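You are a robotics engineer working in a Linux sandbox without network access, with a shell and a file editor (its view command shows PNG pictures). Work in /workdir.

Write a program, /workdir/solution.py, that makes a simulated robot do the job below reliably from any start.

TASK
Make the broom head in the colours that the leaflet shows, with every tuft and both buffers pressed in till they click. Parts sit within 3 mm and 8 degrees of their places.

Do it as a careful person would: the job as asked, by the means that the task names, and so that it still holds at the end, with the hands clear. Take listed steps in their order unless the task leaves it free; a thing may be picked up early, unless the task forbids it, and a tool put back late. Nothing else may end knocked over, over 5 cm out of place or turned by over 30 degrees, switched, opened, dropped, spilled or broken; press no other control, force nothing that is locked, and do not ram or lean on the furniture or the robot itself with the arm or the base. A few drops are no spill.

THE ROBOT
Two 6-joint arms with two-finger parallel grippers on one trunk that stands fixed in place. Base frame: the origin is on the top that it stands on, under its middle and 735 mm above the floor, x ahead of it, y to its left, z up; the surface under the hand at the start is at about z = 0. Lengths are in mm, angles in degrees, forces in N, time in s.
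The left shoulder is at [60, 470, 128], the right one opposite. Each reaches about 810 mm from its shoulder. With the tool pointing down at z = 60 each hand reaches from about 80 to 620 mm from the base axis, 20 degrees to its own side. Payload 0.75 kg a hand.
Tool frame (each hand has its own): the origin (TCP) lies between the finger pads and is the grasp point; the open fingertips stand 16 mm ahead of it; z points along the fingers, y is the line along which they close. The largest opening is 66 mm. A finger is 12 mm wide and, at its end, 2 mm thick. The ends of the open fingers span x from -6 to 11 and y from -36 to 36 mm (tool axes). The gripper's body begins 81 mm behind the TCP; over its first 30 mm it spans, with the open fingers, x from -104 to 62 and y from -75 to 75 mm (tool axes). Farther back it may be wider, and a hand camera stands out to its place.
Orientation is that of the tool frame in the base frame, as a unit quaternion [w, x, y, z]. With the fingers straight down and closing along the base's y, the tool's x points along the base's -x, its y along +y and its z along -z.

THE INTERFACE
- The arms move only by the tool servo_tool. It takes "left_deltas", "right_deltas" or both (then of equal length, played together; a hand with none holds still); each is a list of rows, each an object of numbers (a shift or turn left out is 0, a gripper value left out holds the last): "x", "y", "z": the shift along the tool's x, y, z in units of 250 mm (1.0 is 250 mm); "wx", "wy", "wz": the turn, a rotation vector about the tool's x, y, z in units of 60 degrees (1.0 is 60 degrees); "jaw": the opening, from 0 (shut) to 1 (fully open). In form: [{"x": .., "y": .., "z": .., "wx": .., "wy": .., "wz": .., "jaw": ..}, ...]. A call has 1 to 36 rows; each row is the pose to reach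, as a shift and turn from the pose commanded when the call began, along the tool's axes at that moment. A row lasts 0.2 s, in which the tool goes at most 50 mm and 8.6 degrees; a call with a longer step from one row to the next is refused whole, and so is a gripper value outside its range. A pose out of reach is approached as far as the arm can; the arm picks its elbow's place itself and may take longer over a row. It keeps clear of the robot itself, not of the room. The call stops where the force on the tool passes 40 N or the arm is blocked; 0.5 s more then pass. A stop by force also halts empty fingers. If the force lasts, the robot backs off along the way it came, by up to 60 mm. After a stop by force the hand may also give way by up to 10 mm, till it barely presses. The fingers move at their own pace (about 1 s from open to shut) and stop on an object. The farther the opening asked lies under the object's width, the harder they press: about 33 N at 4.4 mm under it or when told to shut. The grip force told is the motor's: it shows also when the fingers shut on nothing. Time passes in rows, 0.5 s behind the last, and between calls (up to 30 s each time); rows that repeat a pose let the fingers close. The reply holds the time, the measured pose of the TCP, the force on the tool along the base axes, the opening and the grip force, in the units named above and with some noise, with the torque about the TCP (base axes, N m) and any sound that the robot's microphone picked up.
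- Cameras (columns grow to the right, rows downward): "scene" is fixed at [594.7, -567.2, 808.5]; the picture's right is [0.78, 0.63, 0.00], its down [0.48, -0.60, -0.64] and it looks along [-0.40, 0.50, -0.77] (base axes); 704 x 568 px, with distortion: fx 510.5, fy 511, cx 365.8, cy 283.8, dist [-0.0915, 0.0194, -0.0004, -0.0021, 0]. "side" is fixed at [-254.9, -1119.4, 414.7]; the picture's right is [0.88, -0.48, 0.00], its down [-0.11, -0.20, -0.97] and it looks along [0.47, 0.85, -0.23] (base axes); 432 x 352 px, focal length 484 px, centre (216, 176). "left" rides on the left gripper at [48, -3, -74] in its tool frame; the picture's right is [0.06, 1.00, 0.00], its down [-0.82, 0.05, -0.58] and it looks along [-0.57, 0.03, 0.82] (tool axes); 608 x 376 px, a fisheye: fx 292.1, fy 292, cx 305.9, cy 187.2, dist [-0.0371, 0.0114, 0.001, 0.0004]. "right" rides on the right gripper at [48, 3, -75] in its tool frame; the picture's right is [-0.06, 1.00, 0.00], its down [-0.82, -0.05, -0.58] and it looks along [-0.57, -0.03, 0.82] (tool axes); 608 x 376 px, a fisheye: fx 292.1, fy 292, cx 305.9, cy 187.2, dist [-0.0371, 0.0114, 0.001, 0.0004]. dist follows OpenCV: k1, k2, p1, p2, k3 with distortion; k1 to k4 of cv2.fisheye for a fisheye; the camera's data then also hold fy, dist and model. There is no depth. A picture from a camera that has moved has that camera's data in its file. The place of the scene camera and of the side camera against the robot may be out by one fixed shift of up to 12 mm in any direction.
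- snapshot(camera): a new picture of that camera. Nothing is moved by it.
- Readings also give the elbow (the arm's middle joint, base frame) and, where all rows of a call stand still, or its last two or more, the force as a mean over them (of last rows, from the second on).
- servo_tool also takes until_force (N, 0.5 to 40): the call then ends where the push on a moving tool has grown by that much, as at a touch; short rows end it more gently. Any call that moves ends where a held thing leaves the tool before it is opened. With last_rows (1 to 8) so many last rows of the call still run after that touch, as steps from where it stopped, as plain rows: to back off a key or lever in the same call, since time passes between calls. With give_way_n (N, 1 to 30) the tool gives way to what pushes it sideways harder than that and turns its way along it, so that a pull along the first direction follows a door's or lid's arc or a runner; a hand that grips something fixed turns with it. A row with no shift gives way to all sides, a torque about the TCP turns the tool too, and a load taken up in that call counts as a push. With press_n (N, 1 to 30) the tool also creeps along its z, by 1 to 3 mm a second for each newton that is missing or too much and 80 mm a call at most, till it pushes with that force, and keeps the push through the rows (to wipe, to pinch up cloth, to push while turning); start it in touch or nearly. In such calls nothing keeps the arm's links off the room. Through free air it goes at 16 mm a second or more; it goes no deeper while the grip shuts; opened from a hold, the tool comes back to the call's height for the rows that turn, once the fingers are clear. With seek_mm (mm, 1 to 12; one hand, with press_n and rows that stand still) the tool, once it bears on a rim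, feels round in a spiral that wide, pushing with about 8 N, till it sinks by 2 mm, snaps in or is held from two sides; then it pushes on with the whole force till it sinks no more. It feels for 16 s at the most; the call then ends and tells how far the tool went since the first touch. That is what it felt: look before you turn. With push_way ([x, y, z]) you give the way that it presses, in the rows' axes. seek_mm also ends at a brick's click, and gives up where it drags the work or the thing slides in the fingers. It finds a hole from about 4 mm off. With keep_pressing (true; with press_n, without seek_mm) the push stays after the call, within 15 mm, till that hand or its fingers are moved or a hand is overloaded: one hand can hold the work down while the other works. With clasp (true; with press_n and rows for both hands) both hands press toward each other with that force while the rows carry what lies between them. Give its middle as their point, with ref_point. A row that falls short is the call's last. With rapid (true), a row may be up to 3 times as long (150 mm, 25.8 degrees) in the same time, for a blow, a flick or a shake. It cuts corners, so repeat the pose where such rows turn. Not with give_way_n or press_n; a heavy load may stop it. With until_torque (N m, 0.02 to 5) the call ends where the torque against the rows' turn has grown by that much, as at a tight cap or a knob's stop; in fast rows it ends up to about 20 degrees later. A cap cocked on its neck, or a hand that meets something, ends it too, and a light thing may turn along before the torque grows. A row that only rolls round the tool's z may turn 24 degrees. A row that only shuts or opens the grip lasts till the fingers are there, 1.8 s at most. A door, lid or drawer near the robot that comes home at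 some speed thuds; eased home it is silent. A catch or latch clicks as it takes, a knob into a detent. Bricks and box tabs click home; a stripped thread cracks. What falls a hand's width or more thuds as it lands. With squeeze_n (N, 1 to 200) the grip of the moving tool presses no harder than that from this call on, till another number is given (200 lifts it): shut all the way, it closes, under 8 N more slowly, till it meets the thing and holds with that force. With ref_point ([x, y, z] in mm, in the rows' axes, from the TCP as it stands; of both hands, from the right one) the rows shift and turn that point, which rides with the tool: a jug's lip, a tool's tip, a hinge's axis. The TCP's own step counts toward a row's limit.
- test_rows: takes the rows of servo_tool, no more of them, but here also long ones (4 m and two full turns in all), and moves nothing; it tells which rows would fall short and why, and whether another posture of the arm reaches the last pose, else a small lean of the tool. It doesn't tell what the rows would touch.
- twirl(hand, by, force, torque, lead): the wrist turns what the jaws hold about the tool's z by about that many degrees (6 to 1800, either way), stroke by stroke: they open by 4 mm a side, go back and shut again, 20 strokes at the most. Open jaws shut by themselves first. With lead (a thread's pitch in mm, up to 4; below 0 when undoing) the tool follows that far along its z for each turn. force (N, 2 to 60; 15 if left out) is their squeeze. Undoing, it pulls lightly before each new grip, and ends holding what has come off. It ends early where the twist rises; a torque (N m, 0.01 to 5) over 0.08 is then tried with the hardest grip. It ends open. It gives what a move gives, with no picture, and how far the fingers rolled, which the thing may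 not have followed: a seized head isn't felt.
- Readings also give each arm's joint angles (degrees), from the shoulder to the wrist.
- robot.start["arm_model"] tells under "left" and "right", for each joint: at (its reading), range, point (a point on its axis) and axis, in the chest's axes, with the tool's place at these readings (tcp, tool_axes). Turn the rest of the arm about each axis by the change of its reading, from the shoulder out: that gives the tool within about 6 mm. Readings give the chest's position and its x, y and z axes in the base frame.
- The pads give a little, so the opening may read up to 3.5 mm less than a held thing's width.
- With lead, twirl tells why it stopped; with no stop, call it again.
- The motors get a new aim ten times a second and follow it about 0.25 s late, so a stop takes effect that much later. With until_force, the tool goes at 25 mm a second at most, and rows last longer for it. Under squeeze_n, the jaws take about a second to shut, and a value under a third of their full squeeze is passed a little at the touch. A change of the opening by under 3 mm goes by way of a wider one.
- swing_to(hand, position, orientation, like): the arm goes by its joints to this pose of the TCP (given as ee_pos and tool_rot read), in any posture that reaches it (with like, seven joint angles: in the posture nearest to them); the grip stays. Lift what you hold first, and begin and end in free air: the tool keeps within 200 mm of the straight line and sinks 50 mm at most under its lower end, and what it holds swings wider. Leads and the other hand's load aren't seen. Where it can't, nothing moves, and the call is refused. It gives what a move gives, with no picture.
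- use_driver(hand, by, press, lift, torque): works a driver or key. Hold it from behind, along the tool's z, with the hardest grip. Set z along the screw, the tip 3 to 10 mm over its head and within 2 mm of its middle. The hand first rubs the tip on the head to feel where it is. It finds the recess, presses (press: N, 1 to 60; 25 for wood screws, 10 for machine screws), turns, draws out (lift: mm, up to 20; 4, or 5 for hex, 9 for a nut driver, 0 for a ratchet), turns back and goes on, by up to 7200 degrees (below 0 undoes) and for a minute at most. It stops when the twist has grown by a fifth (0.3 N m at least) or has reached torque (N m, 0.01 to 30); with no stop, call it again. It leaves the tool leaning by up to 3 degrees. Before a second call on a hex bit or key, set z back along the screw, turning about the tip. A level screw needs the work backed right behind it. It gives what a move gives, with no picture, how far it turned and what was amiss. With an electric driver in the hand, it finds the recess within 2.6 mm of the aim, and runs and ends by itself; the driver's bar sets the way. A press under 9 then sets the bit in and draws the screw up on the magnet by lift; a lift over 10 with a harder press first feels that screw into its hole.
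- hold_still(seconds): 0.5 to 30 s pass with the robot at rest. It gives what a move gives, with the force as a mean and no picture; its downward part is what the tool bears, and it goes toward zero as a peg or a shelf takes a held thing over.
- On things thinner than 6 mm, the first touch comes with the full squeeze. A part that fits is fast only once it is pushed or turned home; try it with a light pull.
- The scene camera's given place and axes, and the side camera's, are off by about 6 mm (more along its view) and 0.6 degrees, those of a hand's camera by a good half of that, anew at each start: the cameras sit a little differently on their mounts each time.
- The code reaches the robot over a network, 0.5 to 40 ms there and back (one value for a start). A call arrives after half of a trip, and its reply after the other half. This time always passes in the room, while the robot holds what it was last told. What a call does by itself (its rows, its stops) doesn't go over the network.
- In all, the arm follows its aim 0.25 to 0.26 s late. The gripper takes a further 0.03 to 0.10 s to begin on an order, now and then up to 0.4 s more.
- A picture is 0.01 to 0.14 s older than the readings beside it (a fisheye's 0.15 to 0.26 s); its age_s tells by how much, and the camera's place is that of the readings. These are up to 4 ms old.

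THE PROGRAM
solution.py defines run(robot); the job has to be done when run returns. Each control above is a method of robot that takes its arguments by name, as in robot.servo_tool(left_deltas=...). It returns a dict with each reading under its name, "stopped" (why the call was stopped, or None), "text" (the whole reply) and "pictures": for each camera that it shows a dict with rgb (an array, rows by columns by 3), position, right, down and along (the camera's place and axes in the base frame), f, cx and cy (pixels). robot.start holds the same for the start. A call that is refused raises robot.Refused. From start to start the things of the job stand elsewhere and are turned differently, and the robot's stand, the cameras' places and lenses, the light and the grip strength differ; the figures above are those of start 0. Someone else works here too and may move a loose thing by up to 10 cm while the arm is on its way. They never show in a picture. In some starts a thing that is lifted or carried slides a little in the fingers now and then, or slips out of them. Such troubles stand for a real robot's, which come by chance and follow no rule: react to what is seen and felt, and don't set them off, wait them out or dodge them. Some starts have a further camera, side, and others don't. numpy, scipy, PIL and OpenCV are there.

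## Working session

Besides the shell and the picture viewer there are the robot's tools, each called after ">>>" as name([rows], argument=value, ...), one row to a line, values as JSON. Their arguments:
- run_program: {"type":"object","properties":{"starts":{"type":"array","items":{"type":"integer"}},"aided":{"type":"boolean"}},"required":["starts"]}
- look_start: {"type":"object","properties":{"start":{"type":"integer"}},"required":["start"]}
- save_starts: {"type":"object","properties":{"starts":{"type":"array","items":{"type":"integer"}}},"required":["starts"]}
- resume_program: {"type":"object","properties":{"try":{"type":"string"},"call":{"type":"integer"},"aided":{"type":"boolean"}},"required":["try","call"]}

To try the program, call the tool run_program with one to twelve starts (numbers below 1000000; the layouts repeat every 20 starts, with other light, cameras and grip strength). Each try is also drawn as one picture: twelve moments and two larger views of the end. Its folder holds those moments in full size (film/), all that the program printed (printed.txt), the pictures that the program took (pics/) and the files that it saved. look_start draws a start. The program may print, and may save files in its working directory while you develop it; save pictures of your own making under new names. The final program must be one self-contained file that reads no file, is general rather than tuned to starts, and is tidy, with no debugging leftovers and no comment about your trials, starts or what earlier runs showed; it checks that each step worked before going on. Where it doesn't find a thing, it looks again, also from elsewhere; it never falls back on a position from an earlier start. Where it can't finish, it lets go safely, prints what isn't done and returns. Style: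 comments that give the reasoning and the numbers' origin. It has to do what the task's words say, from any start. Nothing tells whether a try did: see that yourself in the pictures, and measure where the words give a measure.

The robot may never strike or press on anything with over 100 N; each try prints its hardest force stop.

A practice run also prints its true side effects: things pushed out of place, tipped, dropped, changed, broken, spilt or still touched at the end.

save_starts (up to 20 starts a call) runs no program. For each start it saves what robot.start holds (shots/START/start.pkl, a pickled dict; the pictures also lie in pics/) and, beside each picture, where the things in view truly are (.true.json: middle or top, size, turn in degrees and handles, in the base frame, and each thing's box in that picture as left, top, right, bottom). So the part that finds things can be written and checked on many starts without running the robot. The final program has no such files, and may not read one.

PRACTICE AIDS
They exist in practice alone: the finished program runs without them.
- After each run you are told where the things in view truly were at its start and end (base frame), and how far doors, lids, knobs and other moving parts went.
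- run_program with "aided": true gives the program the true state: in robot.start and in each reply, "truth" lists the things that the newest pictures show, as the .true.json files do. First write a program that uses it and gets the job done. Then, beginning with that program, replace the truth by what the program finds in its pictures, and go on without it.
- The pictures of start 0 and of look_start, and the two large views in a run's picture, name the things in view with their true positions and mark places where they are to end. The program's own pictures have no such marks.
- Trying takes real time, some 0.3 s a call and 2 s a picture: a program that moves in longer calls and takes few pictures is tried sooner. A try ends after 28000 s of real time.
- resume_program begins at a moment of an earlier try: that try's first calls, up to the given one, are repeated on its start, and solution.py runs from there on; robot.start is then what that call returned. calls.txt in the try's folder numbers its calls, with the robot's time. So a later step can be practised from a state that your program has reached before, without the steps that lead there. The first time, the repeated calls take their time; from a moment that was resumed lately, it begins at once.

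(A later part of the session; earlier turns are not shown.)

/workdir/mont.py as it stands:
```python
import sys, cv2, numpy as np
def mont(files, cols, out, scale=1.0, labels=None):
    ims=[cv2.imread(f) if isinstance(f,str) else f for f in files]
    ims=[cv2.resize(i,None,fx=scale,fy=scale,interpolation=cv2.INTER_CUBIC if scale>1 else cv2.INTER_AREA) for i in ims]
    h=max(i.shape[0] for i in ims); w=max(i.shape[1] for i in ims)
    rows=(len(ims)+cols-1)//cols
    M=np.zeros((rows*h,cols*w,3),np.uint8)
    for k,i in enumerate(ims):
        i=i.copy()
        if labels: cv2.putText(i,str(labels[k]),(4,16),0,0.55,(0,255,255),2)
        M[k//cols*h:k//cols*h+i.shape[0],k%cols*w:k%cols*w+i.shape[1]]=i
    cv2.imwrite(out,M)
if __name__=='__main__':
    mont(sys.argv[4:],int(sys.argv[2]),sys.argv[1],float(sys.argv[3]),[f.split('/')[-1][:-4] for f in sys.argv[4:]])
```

>>> run_program(starts=[87,88,89,90,91,92,93,94,95,96,97,98], aided=false)

```text
start 87: the program ran to its end; ended at 981 s after 751 calls; force stops 0; side effects: none; picture: runs/032_start87/film.png
truly, at the start (base frame, mm): cream tuft middle [341.0, 392.0, 52.0], turned 14.0 degrees; cream tuft middle [455.0, 311.0, 52.0], turned 154.0 degrees; cream tuft middle [470.0, -200.0, 52.0], turned 11.0 degrees; cream tuft middle [421.0, -20.0, 52.0], turned -44.0 degrees; cream tuft middle [430.0, 88.0, 52.0], turned 5.0 degrees; cream tuft middle [423.0, 395.0, 52.0], turned 52.0 degrees; golden tuft middle [484.0, 84.0, 52.0], turned 3.0 degrees; golden tuft middle [434.0, -345.0, 52.0], turned 49.0 degrees; golden tuft middle [309.0, -374.0, 52.0], turned -28.0 degrees; golden tuft middle [483.0, -14.0, 52.0], turned 13.0 degrees; dark brown tuft middle [470.0, 240.0, 52.0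], turned 82.0 degrees; dark brown tuft middle [371.0, 9.0, 52.0], turned -63.0 degrees; dark brown tuft middle [494.0, -334.0, 52.0], turned -123.0 degrees; dark brown tuft middle [262.0, 272.0, 52.0], turned -174.0 degrees; rubber buffer middle [312.0, 266.0, 20.0], turned 175.0 degrees; rubber buffer middle [364.0, -69.0, 20.0], turned -41.0 degrees
truly, at the end (base frame, mm): cream tuft middle [238.0, 55.0, 62.0], turned 90.0 degrees; cream tuft middle [280.0, -25.0, 62.0], turned 145.0 degrees; cream tuft middle [238.0, -25.0, 62.0], turned -19.0 degrees; cream tuft middle [238.0, 15.0, 62.0], turned -14.0 degrees; cream tuft middle [280.0, 15.0, 62.0], turned -57.0 degrees; cream tuft middle [280.0, 55.0, 62.0], turned 6.0 degrees; golden tuft middle [280.0, 95.0, 62.0], turned -89.0 degrees; golden tuft middle [238.0, 95.0, 62.0], turned 155.0 degrees; golden tuft middle [281.0, -65.0, 62.0], turned -28.0 degrees; golden tuft middle [239.0, -65.0, 62.0], turned 12.0 degrees; dark brown tuft middle [238.0, 135.0, 62.0], turned 50.0 degrees; dark brown tuft middle [239.0, -105.0, 62.0], turned -80.0 degrees; dark brown tuft middle [281.0, -105.0, 62.0], turned -93.0 degrees; dark brown tuft middle [280.0, 135.0, 62.0], turned -159.0 degrees; rubber buffer middle [259.0, 178.0, 30.0], turned 67.0 degrees; rubber buffer middle [260.0, -148.0, 30.0], turned -94.0 degrees
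Trying again: the right arm was stopped in row 8 (right hand): the held thing left the tool; the commanded pose is now the measured one
Done: all tufts and both buffers clicked home.

start 88: the program ran to its end; ended at 963 s after 716 calls; force stops 0; side effects: none; picture: runs/032_start88/film.png
truly, at the start (base frame, mm): cream tuft middle [236.0, 342.0, 52.0], turned -118.0 degrees; cream tuft middle [407.0, 346.0, 52.0], turned -173.0 degrees; cream tuft middle [299.0, -342.0, 40.0], turned -75.0 degrees; cream tuft middle [373.0, 73.0, 52.0], turned 160.0 degrees; cream tuft middle [218.0, 391.0, 52.0], turned -117.0 degrees; cream tuft middle [436.0, 287.0, 52.0], turned 21.0 degrees; golden tuft middle [436.0, -119.0, 52.0], turned -48.0 degrees; golden tuft middle [423.0, -178.0, 52.0], turned -134.0 degrees; golden tuft middle [256.0, -251.0, 52.0], turned 67.0 degrees; golden tuft middle [254.0, -305.0, 52.0], turned 2.0 degrees; dark brown tuft middle [506.0, 344.0, 10.0], turned -91.0 degrees; dark brown tuft middle [346.0, -43.0, 52.0], turned -23.0 degrees; dark brown tuft middle [207.0, -227.0, 52.0], turned -68.0 degrees; dark brown tuft middle [383.0, 157.0, 52.0], turned -65.0 degrees; rubber buffer middle [430.0, -19.0, 20.0], turned 77.0 degrees; rubber buffer middle [296.0, 42.0, 20.0], turned -119.0 degrees
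truly, at the end (base frame, mm): cream tuft middle [188.0, 25.0, 62.0], turned -14.0 degrees; cream tuft middle [188.0, 105.0, 62.0], turned -114.0 degrees; cream tuft middle [230.0, 25.0, 62.0], turned -77.0 degrees; cream tuft middle [188.0, 65.0, 62.0], turned 130.0 degrees; cream tuft middle [230.0, 105.0, 62.0], turned -135.0 degrees; cream tuft middle [230.0, 65.0, 62.0], turned -84.0 degrees; golden tuft middle [230.0, 145.0, 62.0], turned 43.0 degrees; golden tuft middle [188.0, 145.0, 62.0], turned -133.0 degrees; golden tuft middle [188.0, -15.0, 62.0], turned 6.0 degrees; golden tuft middle [230.0, -15.0, 62.0], turned -14.0 degrees; dark brown tuft middle [188.0, -55.0, 62.0], turned 119.0 degrees; dark brown tuft middle [230.0, 185.0, 62.0], turned -55.0 degrees; dark brown tuft middle [230.0, -55.0, 62.0], turned -99.0 degrees; dark brown tuft middle [188.0, 185.0, 62.0], turned -80.0 degrees; rubber buffer middle [209.0, -98.0, 30.0], turned 106.0 degrees; rubber buffer middle [209.0, 228.0, 30.0], turned -61.0 degrees
Done: all tufts and both buffers clicked home.

start 89: the program ran to its end; ended at 881 s after 693 calls; force stops 0; side effects: none; picture: runs/032_start89/film.png
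truly, at the start (base frame, mm): cream tuft middle [452.0, 340.0, 52.0], turned -78.0 degrees; cream tuft middle [361.0, 122.0, 52.0], turned 134.0 degrees; cream tuft middle [228.0, -289.0, 52.0], turned 108.0 degrees; cream tuft middle [400.0, 395.0, 52.0], turned -144.0 degrees; cream tuft middle [391.0, 336.0, 52.0], turned -155.0 degrees; cream tuft middle [408.0, -68.0, 52.0], turned -6.0 degrees; golden tuft middle [279.0, 15.0, 52.0], turned -84.0 degrees; golden tuft middle [276.0, -153.0, 52.0], turned 132.0 degrees; golden tuft middle [424.0, -225.0, 52.0], turned 25.0 degrees; golden tuft middle [223.0, -220.0, 52.0], turned -64.0 degrees; dark brown tuft middle [415.0, 151.0, 52.0], turned 148.0 degrees; dark brown tuft middle [278.0, -268.0, 52.0], turned 126.0 degrees; dark brown tuft middle [418.0, -176.0, 52.0], turned -169.0 degrees; dark brown tuft middle [434.0, 77.0, 52.0], turned 123.0 degrees; rubber buffer middle [342.0, 16.0, 20.0], turned 40.0 degrees; rubber buffer middle [429.0, 19.0, 20.0], turned -80.0 degrees
truly, at the end (base frame, mm): cream tuft middle [188.0, 55.0, 62.0], turned -107.0 degrees; cream tuft middle [189.0, 15.0, 62.0], turned 43.0 degrees; cream tuft middle [189.0, -25.0, 62.0], turned 121.0 degrees; cream tuft middle [230.0, 55.0, 62.0], turned 157.0 degrees; cream tuft middle [231.0, -25.0, 62.0], turned 175.0 degrees; cream tuft middle [231.0, 15.0, 62.0], turned 39.0 degrees; golden tuft middle [230.0, 95.0, 62.0], turned -71.0 degrees; golden tuft middle [189.0, -65.0, 62.0], turned 69.0 degrees; golden tuft middle [231.0, -65.0, 62.0], turned 37.0 degrees; golden tuft middle [188.0, 95.0, 62.0], turned -79.0 degrees; dark brown tuft middle [230.0, 135.0, 62.0], turned 103.0 degrees; dark brown tuft middle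 [231.0, -105.0, 62.0], turned 125.0 degrees; dark brown tuft middle [189.0, -105.0, 62.0], turned 159.0 degrees; dark brown tuft middle [188.0, 135.0, 62.0], turned 138.0 degrees; rubber buffer middle [210.0, -148.0, 30.0], turned 39.0 degrees; rubber buffer middle [209.0, 178.0, 30.0], turned -174.0 degrees
Done: all tufts and both buffers clicked home.

start 90: the program ran to its end; ended at 900 s after 686 calls; force stops 0; side effects: none; picture: runs/032_start90/film.png
truly, at the start (base frame, mm): cream tuft middle [414.0, 42.0, 52.0], turned -56.0 degrees; cream tuft middle [495.0, 269.0, 52.0], turned -69.0 degrees; cream tuft middle [327.0, -193.0, 52.0], turned -15.0 degrees; cream tuft middle [366.0, -119.0, 52.0], turned -83.0 degrees; cream tuft middle [479.0, 76.0, 52.0], turned 13.0 degrees; cream tuft middle [362.0, 351.0, 52.0], turned -172.0 degrees; golden tuft middle [448.0, -409.0, 52.0], turned 120.0 degrees; golden tuft middle [489.0, -150.0, 52.0], turned -99.0 degrees; golden tuft middle [463.0, -12.0, 52.0], turned 73.0 degrees; golden tuft middle [295.0, -407.0, 52.0], turned -5.0 degrees; dark brown tuft middle [466.0, 157.0, 52.0], turned 5.0 degrees; dark brown tuft middle [464.0, -224.0, 52.0], turned 50.0 degrees; dark brown tuft middle [470.0, -338.0, 52.0], turned 65.0 degrees; dark brown tuft middle [324.0, 109.0, 52.0], turned -85.0 degrees; rubber buffer middle [259.0, 192.0, 20.0], turned 46.0 degrees; rubber buffer middle [442.0, -123.0, 20.0], turned -1.0 degrees
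truly, at the end (base frame, mm): cream tuft middle [239.0, -35.0, 62.0], turned -102.0 degrees; cream tuft middle [238.0, 5.0, 62.0], turned -53.0 degrees; cream tuft middle [281.0, -75.0, 62.0], turned -1.0 degrees; cream tuft middle [239.0, -75.0, 62.0], turned -174.0 degrees; cream tuft middle [281.0, -35.0, 62.0], turned -32.0 degrees; cream tuft middle [280.0, 5.0, 62.0], turned 68.0 degrees; golden tuft middle [281.0, -115.0, 62.0], turned -120.0 degrees; golden tuft middle [239.0, -115.0, 62.0], turned -69.0 degrees; golden tuft middle [280.0, 45.0, 62.0], turned -18.0 degrees; golden tuft middle [238.0, 45.0, 62.0], turned 131.0 degrees; dark brown tuft middle [238.0, 85.0, 62.0], turned -55.0 degrees; dark brown tuft middle [239.0, -155.0, 62.0], turned 80.0 degrees; dark brown tuft middle [281.0, -155.0, 62.0], turned 95.0 degrees; dark brown tuft middle [280.0, 85.0, 62.0], turned -131.0 degrees; rubber buffer middle [259.0, 128.0, 30.0], turned 59.0 degrees; rubber buffer middle [260.0, -198.0, 30.0], turned 27.0 degrees
Done: all tufts and both buffers clicked home.

start 91: the program ran to its end; ended at 1507 s after 1131 calls; force stops 0; side effects: none; picture: runs/032_start91/film.png
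truly, at the start (base frame, mm): cream tuft middle [331.0, -43.0, 52.0], turned -78.0 degrees; cream tuft middle [283.0, 235.0, 52.0], turned -170.0 degrees; cream tuft middle [343.0, -481.0, 10.0], turned 177.0 degrees; cream tuft middle [477.0, 304.0, 52.0], turned 84.0 degrees; cream tuft middle [446.0, 242.0, 52.0], turned 148.0 degrees; cream tuft middle [362.0, 362.0, 52.0], turned -2.0 degrees; golden tuft middle [453.0, -311.0, 52.0], turned -23.0 degrees; golden tuft middle [441.0, 53.0, 52.0], turned 66.0 degrees; golden tuft middle [439.0, 1.0, 52.0], turned -99.0 degrees; golden tuft middle [366.0, -111.0, 52.0], turned 22.0 degrees; dark brown tuft middle [478.0, 174.0, 52.0], turned -59.0 degrees; dark brown tuft middle [355.0, -235.0, 52.0], turned -2.0 degrees; dark brown tuft middle [484.0, -32.0, 52.0], turned 21.0 degrees; dark brown tuft middle [466.0, 109.0, 52.0], turned -148.0 degrees; rubber buffer middle [481.0, -146.0, 20.0], turned 22.0 degrees; rubber buffer middle [449.0, -82.0, 20.0], turned -176.0 degrees
truly, at the end (base frame, mm): cream tuft middle [281.0, -75.0, 62.0], turned -18.0 degrees; cream tuft middle [238.0, -35.0, 62.0], turned 98.0 degrees; cream tuft middle [280.0, -35.0, 62.0], turned -49.0 degrees; cream tuft middle [238.0, 5.0, 62.0], turned 143.0 degrees; cream tuft middle [239.0, -75.0, 62.0], turned 148.0 degrees; cream tuft middle [280.0, 5.0, 62.0], turned -124.0 degrees; golden tuft middle [281.0, -115.0, 62.0], turned 7.0 degrees; golden tuft middle [280.0, 45.0, 62.0], turned 65.0 degrees; golden tuft middle [238.0, 45.0, 62.0], turned -99.0 degrees; golden tuft middle [239.0, -115.0, 62.0], turned 35.0 degrees; dark brown tuft middle [280.0, 85.0, 62.0], turned -91.0 degrees; dark brown tuft middle [281.0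, -155.0, 62.0], turned 87.0 degrees; dark brown tuft middle [239.0, -155.0, 62.0], turned 20.0 degrees; dark brown tuft middle [238.0, 85.0, 62.0], turned -150.0 degrees; rubber buffer middle [260.0, -198.0, 30.0], turned 16.0 degrees; rubber buffer middle [259.0, 128.0, 30.0], turned -42.0 degrees
Trying again: the cream part is not properly in the hand
Trying again: the cream part is not properly in the hand
Trying again: the cream part is not properly in the hand
Done: all tufts and both buffers clicked home.

start 92: the program ran to its end; ended at 841 s after 652 calls; force stops 0; side effects: none; picture: runs/032_start92/film.png
truly, at the start (base frame, mm): cream tuft middle [422.0, 74.0, 52.0], turned 76.0 degrees; cream tuft middle [275.0, 317.0, 52.0], turned -63.0 degrees; cream tuft middle [419.0, -140.0, 52.0], turned -67.0 degrees; cream tuft middle [267.0, 188.0, 52.0], turned 20.0 degrees; cream tuft middle [481.0, 192.0, 52.0], turned 25.0 degrees; cream tuft middle [272.0, 232.0, 52.0], turned 5.0 degrees; golden tuft middle [321.0, -345.0, 52.0], turned 75.0 degrees; golden tuft middle [311.0, -281.0, 52.0], turned 77.0 degrees; golden tuft middle [370.0, -430.0, 52.0], turned -7.0 degrees; golden tuft middle [490.0, -261.0, 52.0], turned 14.0 degrees; dark brown tuft middle [383.0, 29.0, 52.0], turned -152.0 degrees; dark brown tuft middle [263.0, -248.0, 52.0], turned -157.0 degrees; dark brown tuft middle [465.0, -129.0, 52.0], turned -171.0 degrees; dark brown tuft middle [426.0, 341.0, 52.0], turned -63.0 degrees; rubber buffer middle [428.0, -59.0, 20.0], turned -34.0 degrees; rubber buffer middle [433.0, 6.0, 20.0], turned 97.0 degrees
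truly, at the end (base frame, mm): cream tuft middle [281.0, -75.0, 62.0], turned 135.0 degrees; cream tuft middle [280.0, 5.0, 62.0], turned -48.0 degrees; cream tuft middle [281.0, -35.0, 62.0], turned 10.0 degrees; cream tuft middle [239.0, -35.0, 62.0], turned 35.0 degrees; cream tuft middle [239.0, -75.0, 62.0], turned -36.0 degrees; cream tuft middle [238.0, 5.0, 62.0], turned 94.0 degrees; golden tuft middle [238.0, 45.0, 62.0], turned 89.0 degrees; golden tuft middle [239.0, -115.0, 62.0], turned 137.0 degrees; golden tuft middle [281.0, -115.0, 62.0], turned 112.0 degrees; golden tuft middle [280.0, 45.0, 62.0], turned 105.0 degrees; dark brown tuft middle [238.0, 85.0, 62.0], turned 178.0 degrees; dark brown tuft middle [281.0, -155.0, 62.0], turned -73.0 degrees; dark brown tuft middle [239.0, -155.0, 62.0], turned -172.0 degrees; dark brown tuft middle [280.0, 85.0, 62.0], turned -94.0 degrees; rubber buffer middle [260.0, -198.0, 30.0], turned -7.0 degrees; rubber buffer middle [259.0, 128.0, 30.0], turned 52.0 degrees
Done: all tufts and both buffers clicked home.

start 93: the program ran to its end; ended at 863 s after 663 calls; force stops 0; side effects: none; picture: runs/032_start93/film.png
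truly, at the start (base frame, mm): cream tuft middle [327.0, 395.0, 52.0], turned -3.0 degrees; cream tuft middle [411.0, 212.0, 52.0], turned -13.0 degrees; cream tuft middle [435.0, -206.0, 52.0], turned 103.0 degrees; cream tuft middle [413.0, 134.0, 52.0], turned -26.0 degrees; cream tuft middle [391.0, 364.0, 52.0], turned 122.0 degrees; cream tuft middle [413.0, 271.0, 52.0], turned -137.0 degrees; golden tuft middle [411.0, -363.0, 52.0], turned 178.0 degrees; golden tuft middle [242.0, -207.0, 52.0], turned -129.0 degrees; golden tuft middle [318.0, 64.0, 52.0], turned -86.0 degrees; golden tuft middle [362.0, -87.0, 52.0], turned 80.0 degrees; dark brown tuft middle [258.0, 402.0, 52.0], turned -46.0 degrees; dark brown tuft middle [422.0, -36.0, 52.0], turned -82.0 degrees; dark brown tuft middle [440.0, -303.0, 52.0], turned -44.0 degrees; dark brown tuft middle [293.0, 20.0, 52.0], turned 0.0 degrees; rubber buffer middle [372.0, 70.0, 20.0], turned -175.0 degrees; rubber buffer middle [417.0, -137.0, 20.0], turned -42.0 degrees
truly, at the end (base frame, mm): cream tuft middle [230.0, 55.0, 62.0], turned -48.0 degrees; cream tuft middle [230.0, 15.0, 62.0], turned -30.0 degrees; cream tuft middle [188.0, -25.0, 62.0], turned 101.0 degrees; cream tuft middle [188.0, 15.0, 62.0], turned -87.0 degrees; cream tuft middle [188.0, 55.0, 62.0], turned 91.0 degrees; cream tuft middle [230.0, -25.0, 62.0], turned -168.0 degrees; golden tuft middle [230.0, -65.0, 62.0], turned -152.0 degrees; golden tuft middle [188.0, 95.0, 62.0], turned -143.0 degrees; golden tuft middle [230.0, 95.0, 62.0], turned -116.0 degrees; golden tuft middle [188.0, -65.0, 62.0], turned 109.0 degrees; dark brown tuft middle [230.0, 135.0, 62.0], turned 163.0 degrees; dark brown tuft middle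 [188.0, -105.0, 62.0], turned -84.0 degrees; dark brown tuft middle [230.0, -105.0, 62.0], turned 62.0 degrees; dark brown tuft middle [188.0, 135.0, 62.0], turned 75.0 degrees; rubber buffer middle [209.0, 178.0, 30.0], turned 167.0 degrees; rubber buffer middle [209.0, -148.0, 30.0], turned -43.0 degrees
Done: all tufts and both buffers clicked home.

start 94: the program ran to its end; ended at 908 s after 709 calls; force stops 0; side effects: none; picture: runs/032_start94/film.png
truly, at the start (base frame, mm): cream tuft middle [330.0, 71.0, 52.0], turned -76.0 degrees; cream tuft middle [456.0, 285.0, 52.0], turned -85.0 degrees; cream tuft middle [459.0, -315.0, 52.0], turned -56.0 degrees; cream tuft middle [401.0, 448.0, 52.0], turned -60.0 degrees; cream tuft middle [456.0, 224.0, 52.0], turned -18.0 degrees; cream tuft middle [344.0, 476.0, 40.0], turned 80.0 degrees; golden tuft middle [341.0, -15.0, 52.0], turned -82.0 degrees; golden tuft middle [433.0, 169.0, 52.0], turned 173.0 degrees; golden tuft middle [289.0, -148.0, 52.0], turned 149.0 degrees; golden tuft middle [463.0, -161.0, 52.0], turned -102.0 degrees; dark brown tuft middle [406.0, 24.0, 52.0], turned 121.0 degrees; dark brown tuft middle [276.0, -219.0, 52.0], turned -97.0 degrees; dark brown tuft middle [308.0, -322.0, 52.0], turned 41.0 degrees; dark brown tuft middle [292.0, 277.0, 52.0], turned 50.0 degrees; rubber buffer middle [430.0, 87.0, 20.0], turned -153.0 degrees; rubber buffer middle [330.0, 142.0, 20.0], turned -98.0 degrees
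truly, at the end (base frame, mm): cream tuft middle [280.0, 65.0, 62.0], turned -123.0 degrees; cream tuft middle [238.0, 25.0, 62.0], turned -24.0 degrees; cream tuft middle [280.0, 25.0, 62.0], turned -71.0 degrees; cream tuft middle [238.0, 105.0, 62.0], turned -107.0 degrees; cream tuft middle [238.0, 65.0, 62.0], turned -33.0 degrees; cream tuft middle [280.0, 105.0, 62.0], turned 65.0 degrees; golden tuft middle [238.0, 145.0, 62.0], turned -158.0 degrees; golden tuft middle [280.0, 145.0, 62.0], turned 112.0 degrees; golden tuft middle [238.0, -15.0, 62.0], turned 88.0 degrees; golden tuft middle [280.0, -15.0, 62.0], turned -42.0 degrees; dark brown tuft middle [238.0, 185.0, 62.0], turned 137.0 degrees; dark brown tuft middle [238.0, -55.0, 62.0], turned -8.0 degrees; dark brown tuft middle [280.0, -55.0, 62.0], turned 40.0 degrees; dark brown tuft middle [280.0, 185.0, 62.0], turned 48.0 degrees; rubber buffer middle [259.0, -98.0, 30.0], turned -169.0 degrees; rubber buffer middle [259.0, 228.0, 30.0], turned -11.0 degrees
Done: all tufts and both buffers clicked home.

start 95: the program ran to its end; ended at 893 s after 689 calls; force stops 0; side effects: none; picture: runs/032_start95/film.png
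truly, at the start (base frame, mm): cream tuft middle [353.0, 372.0, 52.0], turned -119.0 degrees; cream tuft middle [279.0, 409.0, 52.0], turned -140.0 degrees; cream tuft middle [364.0, -46.0, 52.0], turned -149.0 degrees; cream tuft middle [411.0, 71.0, 52.0], turned -64.0 degrees; cream tuft middle [349.0, 84.0, 52.0], turned -32.0 degrees; cream tuft middle [411.0, 351.0, 52.0], turned 159.0 degrees; golden tuft middle [385.0, -346.0, 52.0], turned -101.0 degrees; golden tuft middle [296.0, -57.0, 52.0], turned -168.0 degrees; golden tuft middle [433.0, -190.0, 52.0], turned 146.0 degrees; golden tuft middle [411.0, -256.0, 52.0], turned -29.0 degrees; dark brown tuft middle [224.0, 235.0, 52.0], turned 110.0 degrees; dark brown tuft middle [433.0, -118.0, 52.0], turned -152.0 degrees; dark brown tuft middle [259.0, -339.0, 52.0], turned 74.0 degrees; dark brown tuft middle [262.0, 343.0, 52.0], turned 88.0 degrees; rubber buffer middle [318.0, 9.0, 20.0], turned 138.0 degrees; rubber buffer middle [237.0, -219.0, 20.0], turned -135.0 degrees
truly, at the end (base frame, mm): cream tuft middle [188.0, 55.0, 62.0], turned -62.0 degrees; cream tuft middle [230.0, 55.0, 62.0], turned -169.0 degrees; cream tuft middle [230.0, 15.0, 62.0], turned -90.0 degrees; cream tuft middle [188.0, 15.0, 62.0], turned -110.0 degrees; cream tuft middle [188.0, -25.0, 62.0], turned 10.0 degrees; cream tuft middle [230.0, -25.0, 62.0], turned 129.0 degrees; golden tuft middle [230.0, -65.0, 62.0], turned -86.0 degrees; golden tuft middle [230.0, 95.0, 62.0], turned 147.0 degrees; golden tuft middle [188.0, -65.0, 62.0], turned 160.0 degrees; golden tuft middle [188.0, 95.0, 62.0], turned -15.0 degrees; dark brown tuft middle [188.0, 135.0, 62.0], turned 64.0 degrees; dark brown tuft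 middle [188.0, -105.0, 62.0], turned -168.0 degrees; dark brown tuft middle [230.0, -105.0, 62.0], turned 58.0 degrees; dark brown tuft middle [230.0, 135.0, 62.0], turned -34.0 degrees; rubber buffer middle [209.0, 178.0, 30.0], turned -148.0 degrees; rubber buffer middle [209.0, -148.0, 30.0], turned -166.0 degrees
Done: all tufts and both buffers clicked home.

start 96: the program ran to its end; ended at 1107 s after 822 calls; force stops 0; side effects: none; picture: runs/032_start96/film.png
truly, at the start (base frame, mm): cream tuft middle [404.0, 281.0, 52.0], turned 103.0 degrees; cream tuft middle [387.0, 78.0, 52.0], turned 121.0 degrees; cream tuft middle [373.0, -376.0, 52.0], turned -75.0 degrees; cream tuft middle [369.0, 10.0, 52.0], turned -127.0 degrees; cream tuft middle [249.0, 398.0, 52.0], turned -146.0 degrees; cream tuft middle [352.0, 371.0, 52.0], turned 86.0 degrees; golden tuft middle [422.0, -312.0, 52.0], turned -2.0 degrees; golden tuft middle [417.0, -245.0, 52.0], turned -41.0 degrees; golden tuft middle [418.0, -137.0, 52.0], turned -73.0 degrees; golden tuft middle [335.0, -87.0, 52.0], turned 90.0 degrees; dark brown tuft middle [415.0, 328.0, 52.0], turned -148.0 degrees; dark brown tuft middle [319.0, -431.0, 10.0], turned 168.0 degrees; dark brown tuft middle [248.0, -204.0, 52.0], turned 23.0 degrees; dark brown tuft middle [437.0, 128.0, 52.0], turned 24.0 degrees; rubber buffer middle [252.0, 327.0, 20.0], turned 53.0 degrees; rubber buffer middle [243.0, 250.0, 20.0], turned 129.0 degrees
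truly, at the end (base frame, mm): cream tuft middle [188.0, -25.0, 62.0], turned -166.0 degrees; cream tuft middle [230.0, 15.0, 62.0], turned 75.0 degrees; cream tuft middle [230.0, -25.0, 62.0], turned 75.0 degrees; cream tuft middle [188.0, 15.0, 62.0], turned -157.0 degrees; cream tuft middle [230.0, 55.0, 62.0], turned 32.0 degrees; cream tuft middle [188.0, 55.0, 62.0], turned 56.0 degrees; golden tuft middle [230.0, -65.0, 62.0], turned 13.0 degrees; golden tuft middle [188.0, 95.0, 62.0], turned -27.0 degrees; golden tuft middle [188.0, -65.0, 62.0], turned -59.0 degrees; golden tuft middle [230.0, 95.0, 62.0], turned 90.0 degrees; dark brown tuft middle [230.0, 135.0, 62.0], turned 91.0 degrees; dark brown tuft middle [188.0, -105.0, 62.0], turned -30.0 degrees; dark brown tuft middle [230.0, -105.0, 62.0], turned 7.0 degrees; dark brown tuft middle [188.0, 135.0, 62.0], turned -8.0 degrees; rubber buffer middle [209.0, 178.0, 30.0], turned -86.0 degrees; rubber buffer middle [209.0, -148.0, 30.0], turned -158.0 degrees
Trying again: the fingers did not close on the buffer part
Done: all tufts and both buffers clicked home.

start 97: the program ran to its end; ended at 1288 s after 928 calls; force stops 0; side effects: none; picture: runs/032_start97/film.png
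truly, at the start (base frame, mm): cream tuft middle [412.0, -139.0, 52.0], turned 31.0 degrees; cream tuft middle [370.0, 402.0, 27.0], turned -168.0 degrees; cream tuft middle [433.0, -52.0, 52.0], turned -178.0 degrees; cream tuft middle [250.0, 280.0, 52.0], turned -117.0 degrees; cream tuft middle [435.0, 312.0, 52.0], turned 65.0 degrees; cream tuft middle [293.0, 356.0, 52.0], turned -177.0 degrees; golden tuft middle [360.0, -49.0, 52.0], turned 97.0 degrees; golden tuft middle [361.0, 66.0, 52.0], turned -117.0 degrees; golden tuft middle [441.0, -297.0, 52.0], turned 152.0 degrees; golden tuft middle [430.0, 52.0, 52.0], turned -44.0 degrees; dark brown tuft middle [412.0, 217.0, 52.0], turned 13.0 degrees; dark brown tuft middle [250.0, -241.0, 52.0], turned 122.0 degrees; dark brown tuft middle [413.0, -186.0, 52.0], turned -159.0 degrees; dark brown tuft middle [418.0, 151.0, 52.0], turned 146.0 degrees; rubber buffer middle [318.0, -124.0, 20.0], turned -161.0 degrees; rubber buffer middle [252.0, -296.0, 20.0], turned -96.0 degrees
truly, at the end (base frame, mm): cream tuft middle [231.0, -75.0, 62.0], turned 91.0 degrees; cream tuft middle [188.0, -35.0, 62.0], turned 87.0 degrees; cream tuft middle [230.0, -35.0, 62.0], turned -117.0 degrees; cream tuft middle [189.0, -75.0, 62.0], turned 136.0 degrees; cream tuft middle [188.0, 5.0, 62.0], turned 50.0 degrees; cream tuft middle [230.0, 5.0, 62.0], turned 159.0 degrees; golden tuft middle [189.0, -115.0, 62.0], turned 128.0 degrees; golden tuft middle [230.0, 45.0, 62.0], turned -163.0 degrees; golden tuft middle [231.0, -115.0, 62.0], turned 167.0 degrees; golden tuft middle [188.0, 45.0, 62.0], turned -89.0 degrees; dark brown tuft middle [230.0, 85.0, 62.0], turned -1.0 degrees; dark brown tuft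 middle [231.0, -155.0, 62.0], turned 107.0 degrees; dark brown tuft middle [189.0, -155.0, 62.0], turned -68.0 degrees; dark brown tuft middle [188.0, 85.0, 62.0], turned 101.0 degrees; rubber buffer middle [209.0, 128.0, 30.0], turned 147.0 degrees; rubber buffer middle [210.0, -198.0, 30.0], turned -127.0 degrees
Trying again: the fingers did not close on the cream part
Trying again: the fingers did not close on the buffer part
Trying again: the left arm was stopped in row 9 (left hand): the held thing left the tool; the commanded pose is now the measured one
Done: all tufts and both buffers clicked home.

start 98: the program ran to its end; ended at 874 s after 663 calls; force stops 0; side effects: none; picture: runs/032_start98/film.png
truly, at the start (base frame, mm): cream tuft middle [208.0, 173.0, 52.0], turned -41.0 degrees; cream tuft middle [368.0, 341.0, 52.0], turned 130.0 degrees; cream tuft middle [228.0, -294.0, 52.0], turned 103.0 degrees; cream tuft middle [237.0, 236.0, 52.0], turned 4.0 degrees; cream tuft middle [420.0, 188.0, 52.0], turned -73.0 degrees; cream tuft middle [412.0, 3.0, 52.0], turned -65.0 degrees; golden tuft middle [405.0, -89.0, 52.0], turned 22.0 degrees; golden tuft middle [408.0, 81.0, 52.0], turned -142.0 degrees; golden tuft middle [317.0, -394.0, 52.0], turned 2.0 degrees; golden tuft middle [436.0, -222.0, 52.0], turned 135.0 degrees; dark brown tuft middle [423.0, 267.0, 52.0], turned 85.0 degrees; dark brown tuft middle [339.0, -32.0, 52.0], turned 76.0 degrees; dark brown tuft middle [393.0, -273.0, 52.0], turned 57.0 degrees; dark brown tuft middle [401.0, 128.0, 52.0], turned -23.0 degrees; rubber buffer middle [351.0, 32.0, 20.0], turned 63.0 degrees; rubber buffer middle [279.0, 44.0, 20.0], turned 89.0 degrees
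truly, at the end (base frame, mm): cream tuft middle [189.0, -75.0, 62.0], turned 48.0 degrees; cream tuft middle [230.0, 5.0, 62.0], turned -7.0 degrees; cream tuft middle [231.0, -75.0, 62.0], turned -121.0 degrees; cream tuft middle [188.0, 5.0, 62.0], turned 108.0 degrees; cream tuft middle [230.0, -35.0, 62.0], turned -88.0 degrees; cream tuft middle [188.0, -35.0, 62.0], turned -95.0 degrees; golden tuft middle [189.0, -115.0, 62.0], turned 20.0 degrees; golden tuft middle [188.0, 45.0, 62.0], turned -157.0 degrees; golden tuft middle [231.0, -115.0, 62.0], turned 16.0 degrees; golden tuft middle [230.0, 45.0, 62.0], turned 149.0 degrees; dark brown tuft middle [230.0, 85.0, 62.0], turned -21.0 degrees; dark brown tuft middle [189.0, -155.0, 62.0], turned 58.0 degrees; dark brown tuft middle [231.0, -155.0, 62.0], turned 71.0 degrees; dark brown tuft middle [188.0, 85.0, 62.0], turned -68.0 degrees; rubber buffer middle [210.0, -198.0, 30.0], turned 59.0 degrees; rubber buffer middle [209.0, 128.0, 30.0], turned 177.0 degrees
Done: all tufts and both buffers clicked home.
```

```bash
cd /workdir; ls runs/032_start91/pics/*.png | sed 's/.*\///; s/.png//' | sort -n | tr '\n' ' '; grep -n swing runs/032_start91/calls.txt | cut -d: -f2 | tr '\n' ';'
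```

```text
000_left 000_right 000_scene 000_side 006_left 009_left 013_left 017_left 021_left 024_left 028_left 031_left 035_left 038_left 042_left 046_left 049_left 053_left 056_left 060_left 064_left 067_left 071_left 074_left 082_right 086_right 090_right 094_right 098_right 101_right 105_right 108_right 111_right 115_right 118_right 122_right 125_right 128_right 132_right 135_right 139_right 142_right 146_right 149_right 156_left 166_left 170_left 196_left 207_left 210_left 227_left 238_left 241_left 263_left 273_left 277_left 298_right 309_right 312_right 334_right 338_right 349_right 353_right 389_right 392_right 395_right 399_right 402_right 405_right 408_right 411_right 414_right 417_right 420_right 424_right 427_right 430_right 433_right 436_right 448_right 451_right 486_right 489_right 492_right 496_right 499_right 502_right 505_right 508_right 511_right 514_right 517_right 520_right 524_right 527_right 530_right 533_right 545_right 583_right 586_right 589_right 592_right 595_right 598_right 601_right 604_right 607_right 610_right 614_right 617_right 620_right 623_right 626_right 629_right 642_right 645_right 660_right 664_right 677_right 680_right 697_right 707_right 710_right 726_right 735_right 738_right 760_left 768_left 771_left 792_right 802_right 805_right 828_left 836_left 839_left 858_left 868_left 872_left 893_right 902_right 905_right 928_left 936_left 939_left 959_right 970_right 973_right 989_right 992_right 1003_right 1018_right 1035_right 1051_right 1067_right 1084_right 1100_right 1121_right 1124_right 1133_right 1148_left 1151_left 1160_left 1176_left 1179_left 1185_right 1188_right 1 1.8 s swing_to;2 3.5 s swing_to;65 86.9 s swing_to;128 205.9 s swing_to;259 369.4 s swing_to;315 459.3 s swing_to;409 580.6 s swing_to;499 698.1 s swing_to;703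 973.0 s swing_to;734 1013.6 s swing_to;769 1058.7 s swing_to;833 1136.5 s swing_to;867 1180.1 s swing_to;898 1219.0 s swing_to;956 1291.2 s swing_to;972 1308.2 s swing_to;988 1325.2 s swing_to;1004 1342.0 s swing_to;1021 1359.8 s swing_to;1036 1375.9 s swing_to;1083 1441.3 s swing_to;1120 1493.0 s swing_to;1128 1502.5 s swing_to;1131 1507.1 s swing_to;
```

View /workdir/runs/032_start91/film.png

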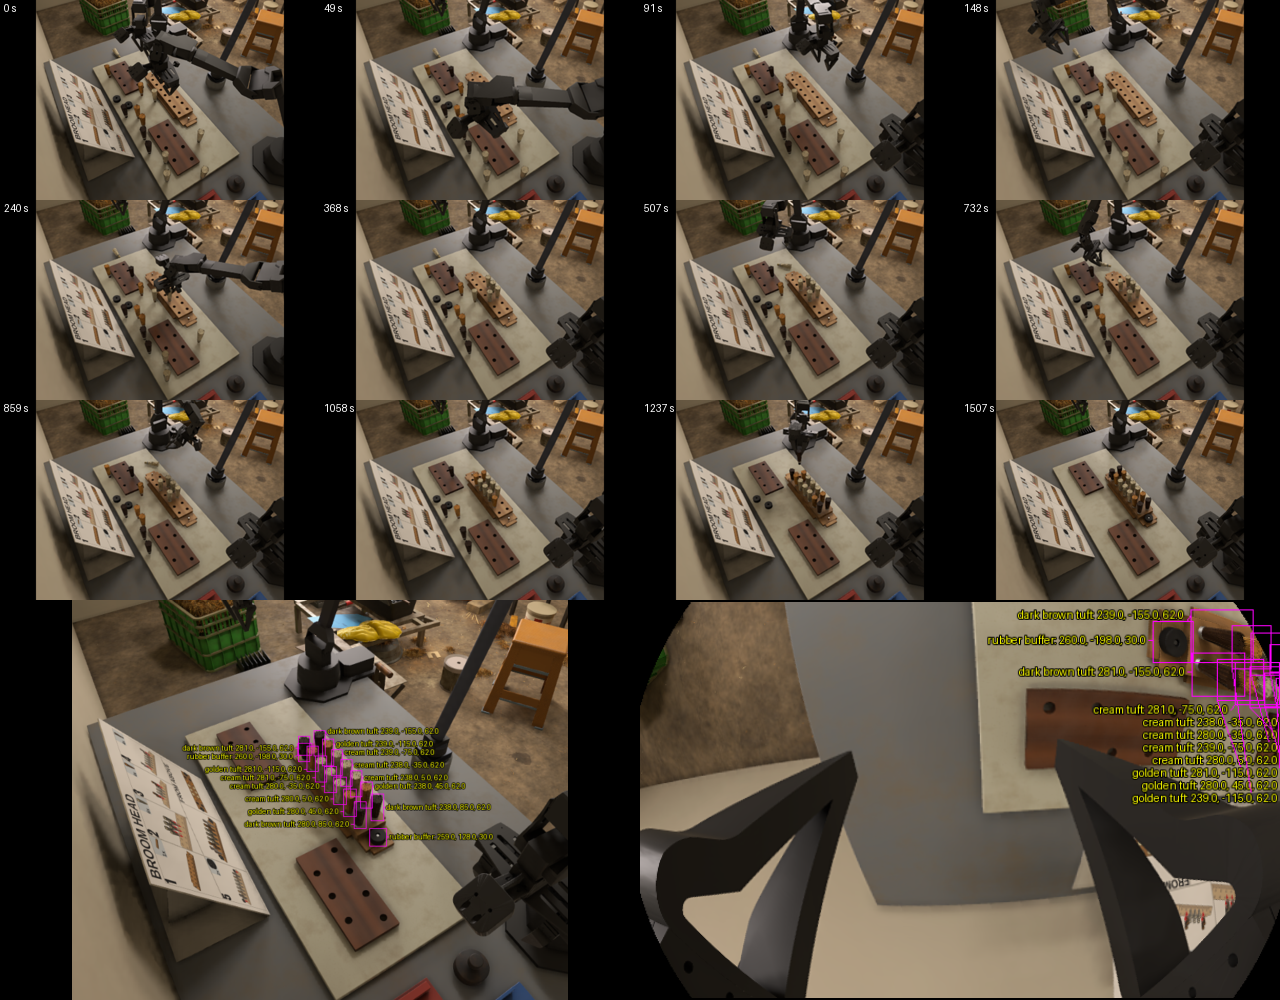

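```bash
cd /workdir && A=runs/032_start91/pics; python mont.py v/c91.png 3 0.75 $(for n in 334 338 349 353 433 436 448 451 530 533 545 642; do echo $A/${n}_right.png; done); python mont.py v/b91.png 3 0.75 $(for n in 989 992 1003 1018 1035 1051 1067 1084 1100; do echo $A/${n}_right.png; done)
```

```text
(no output)
```

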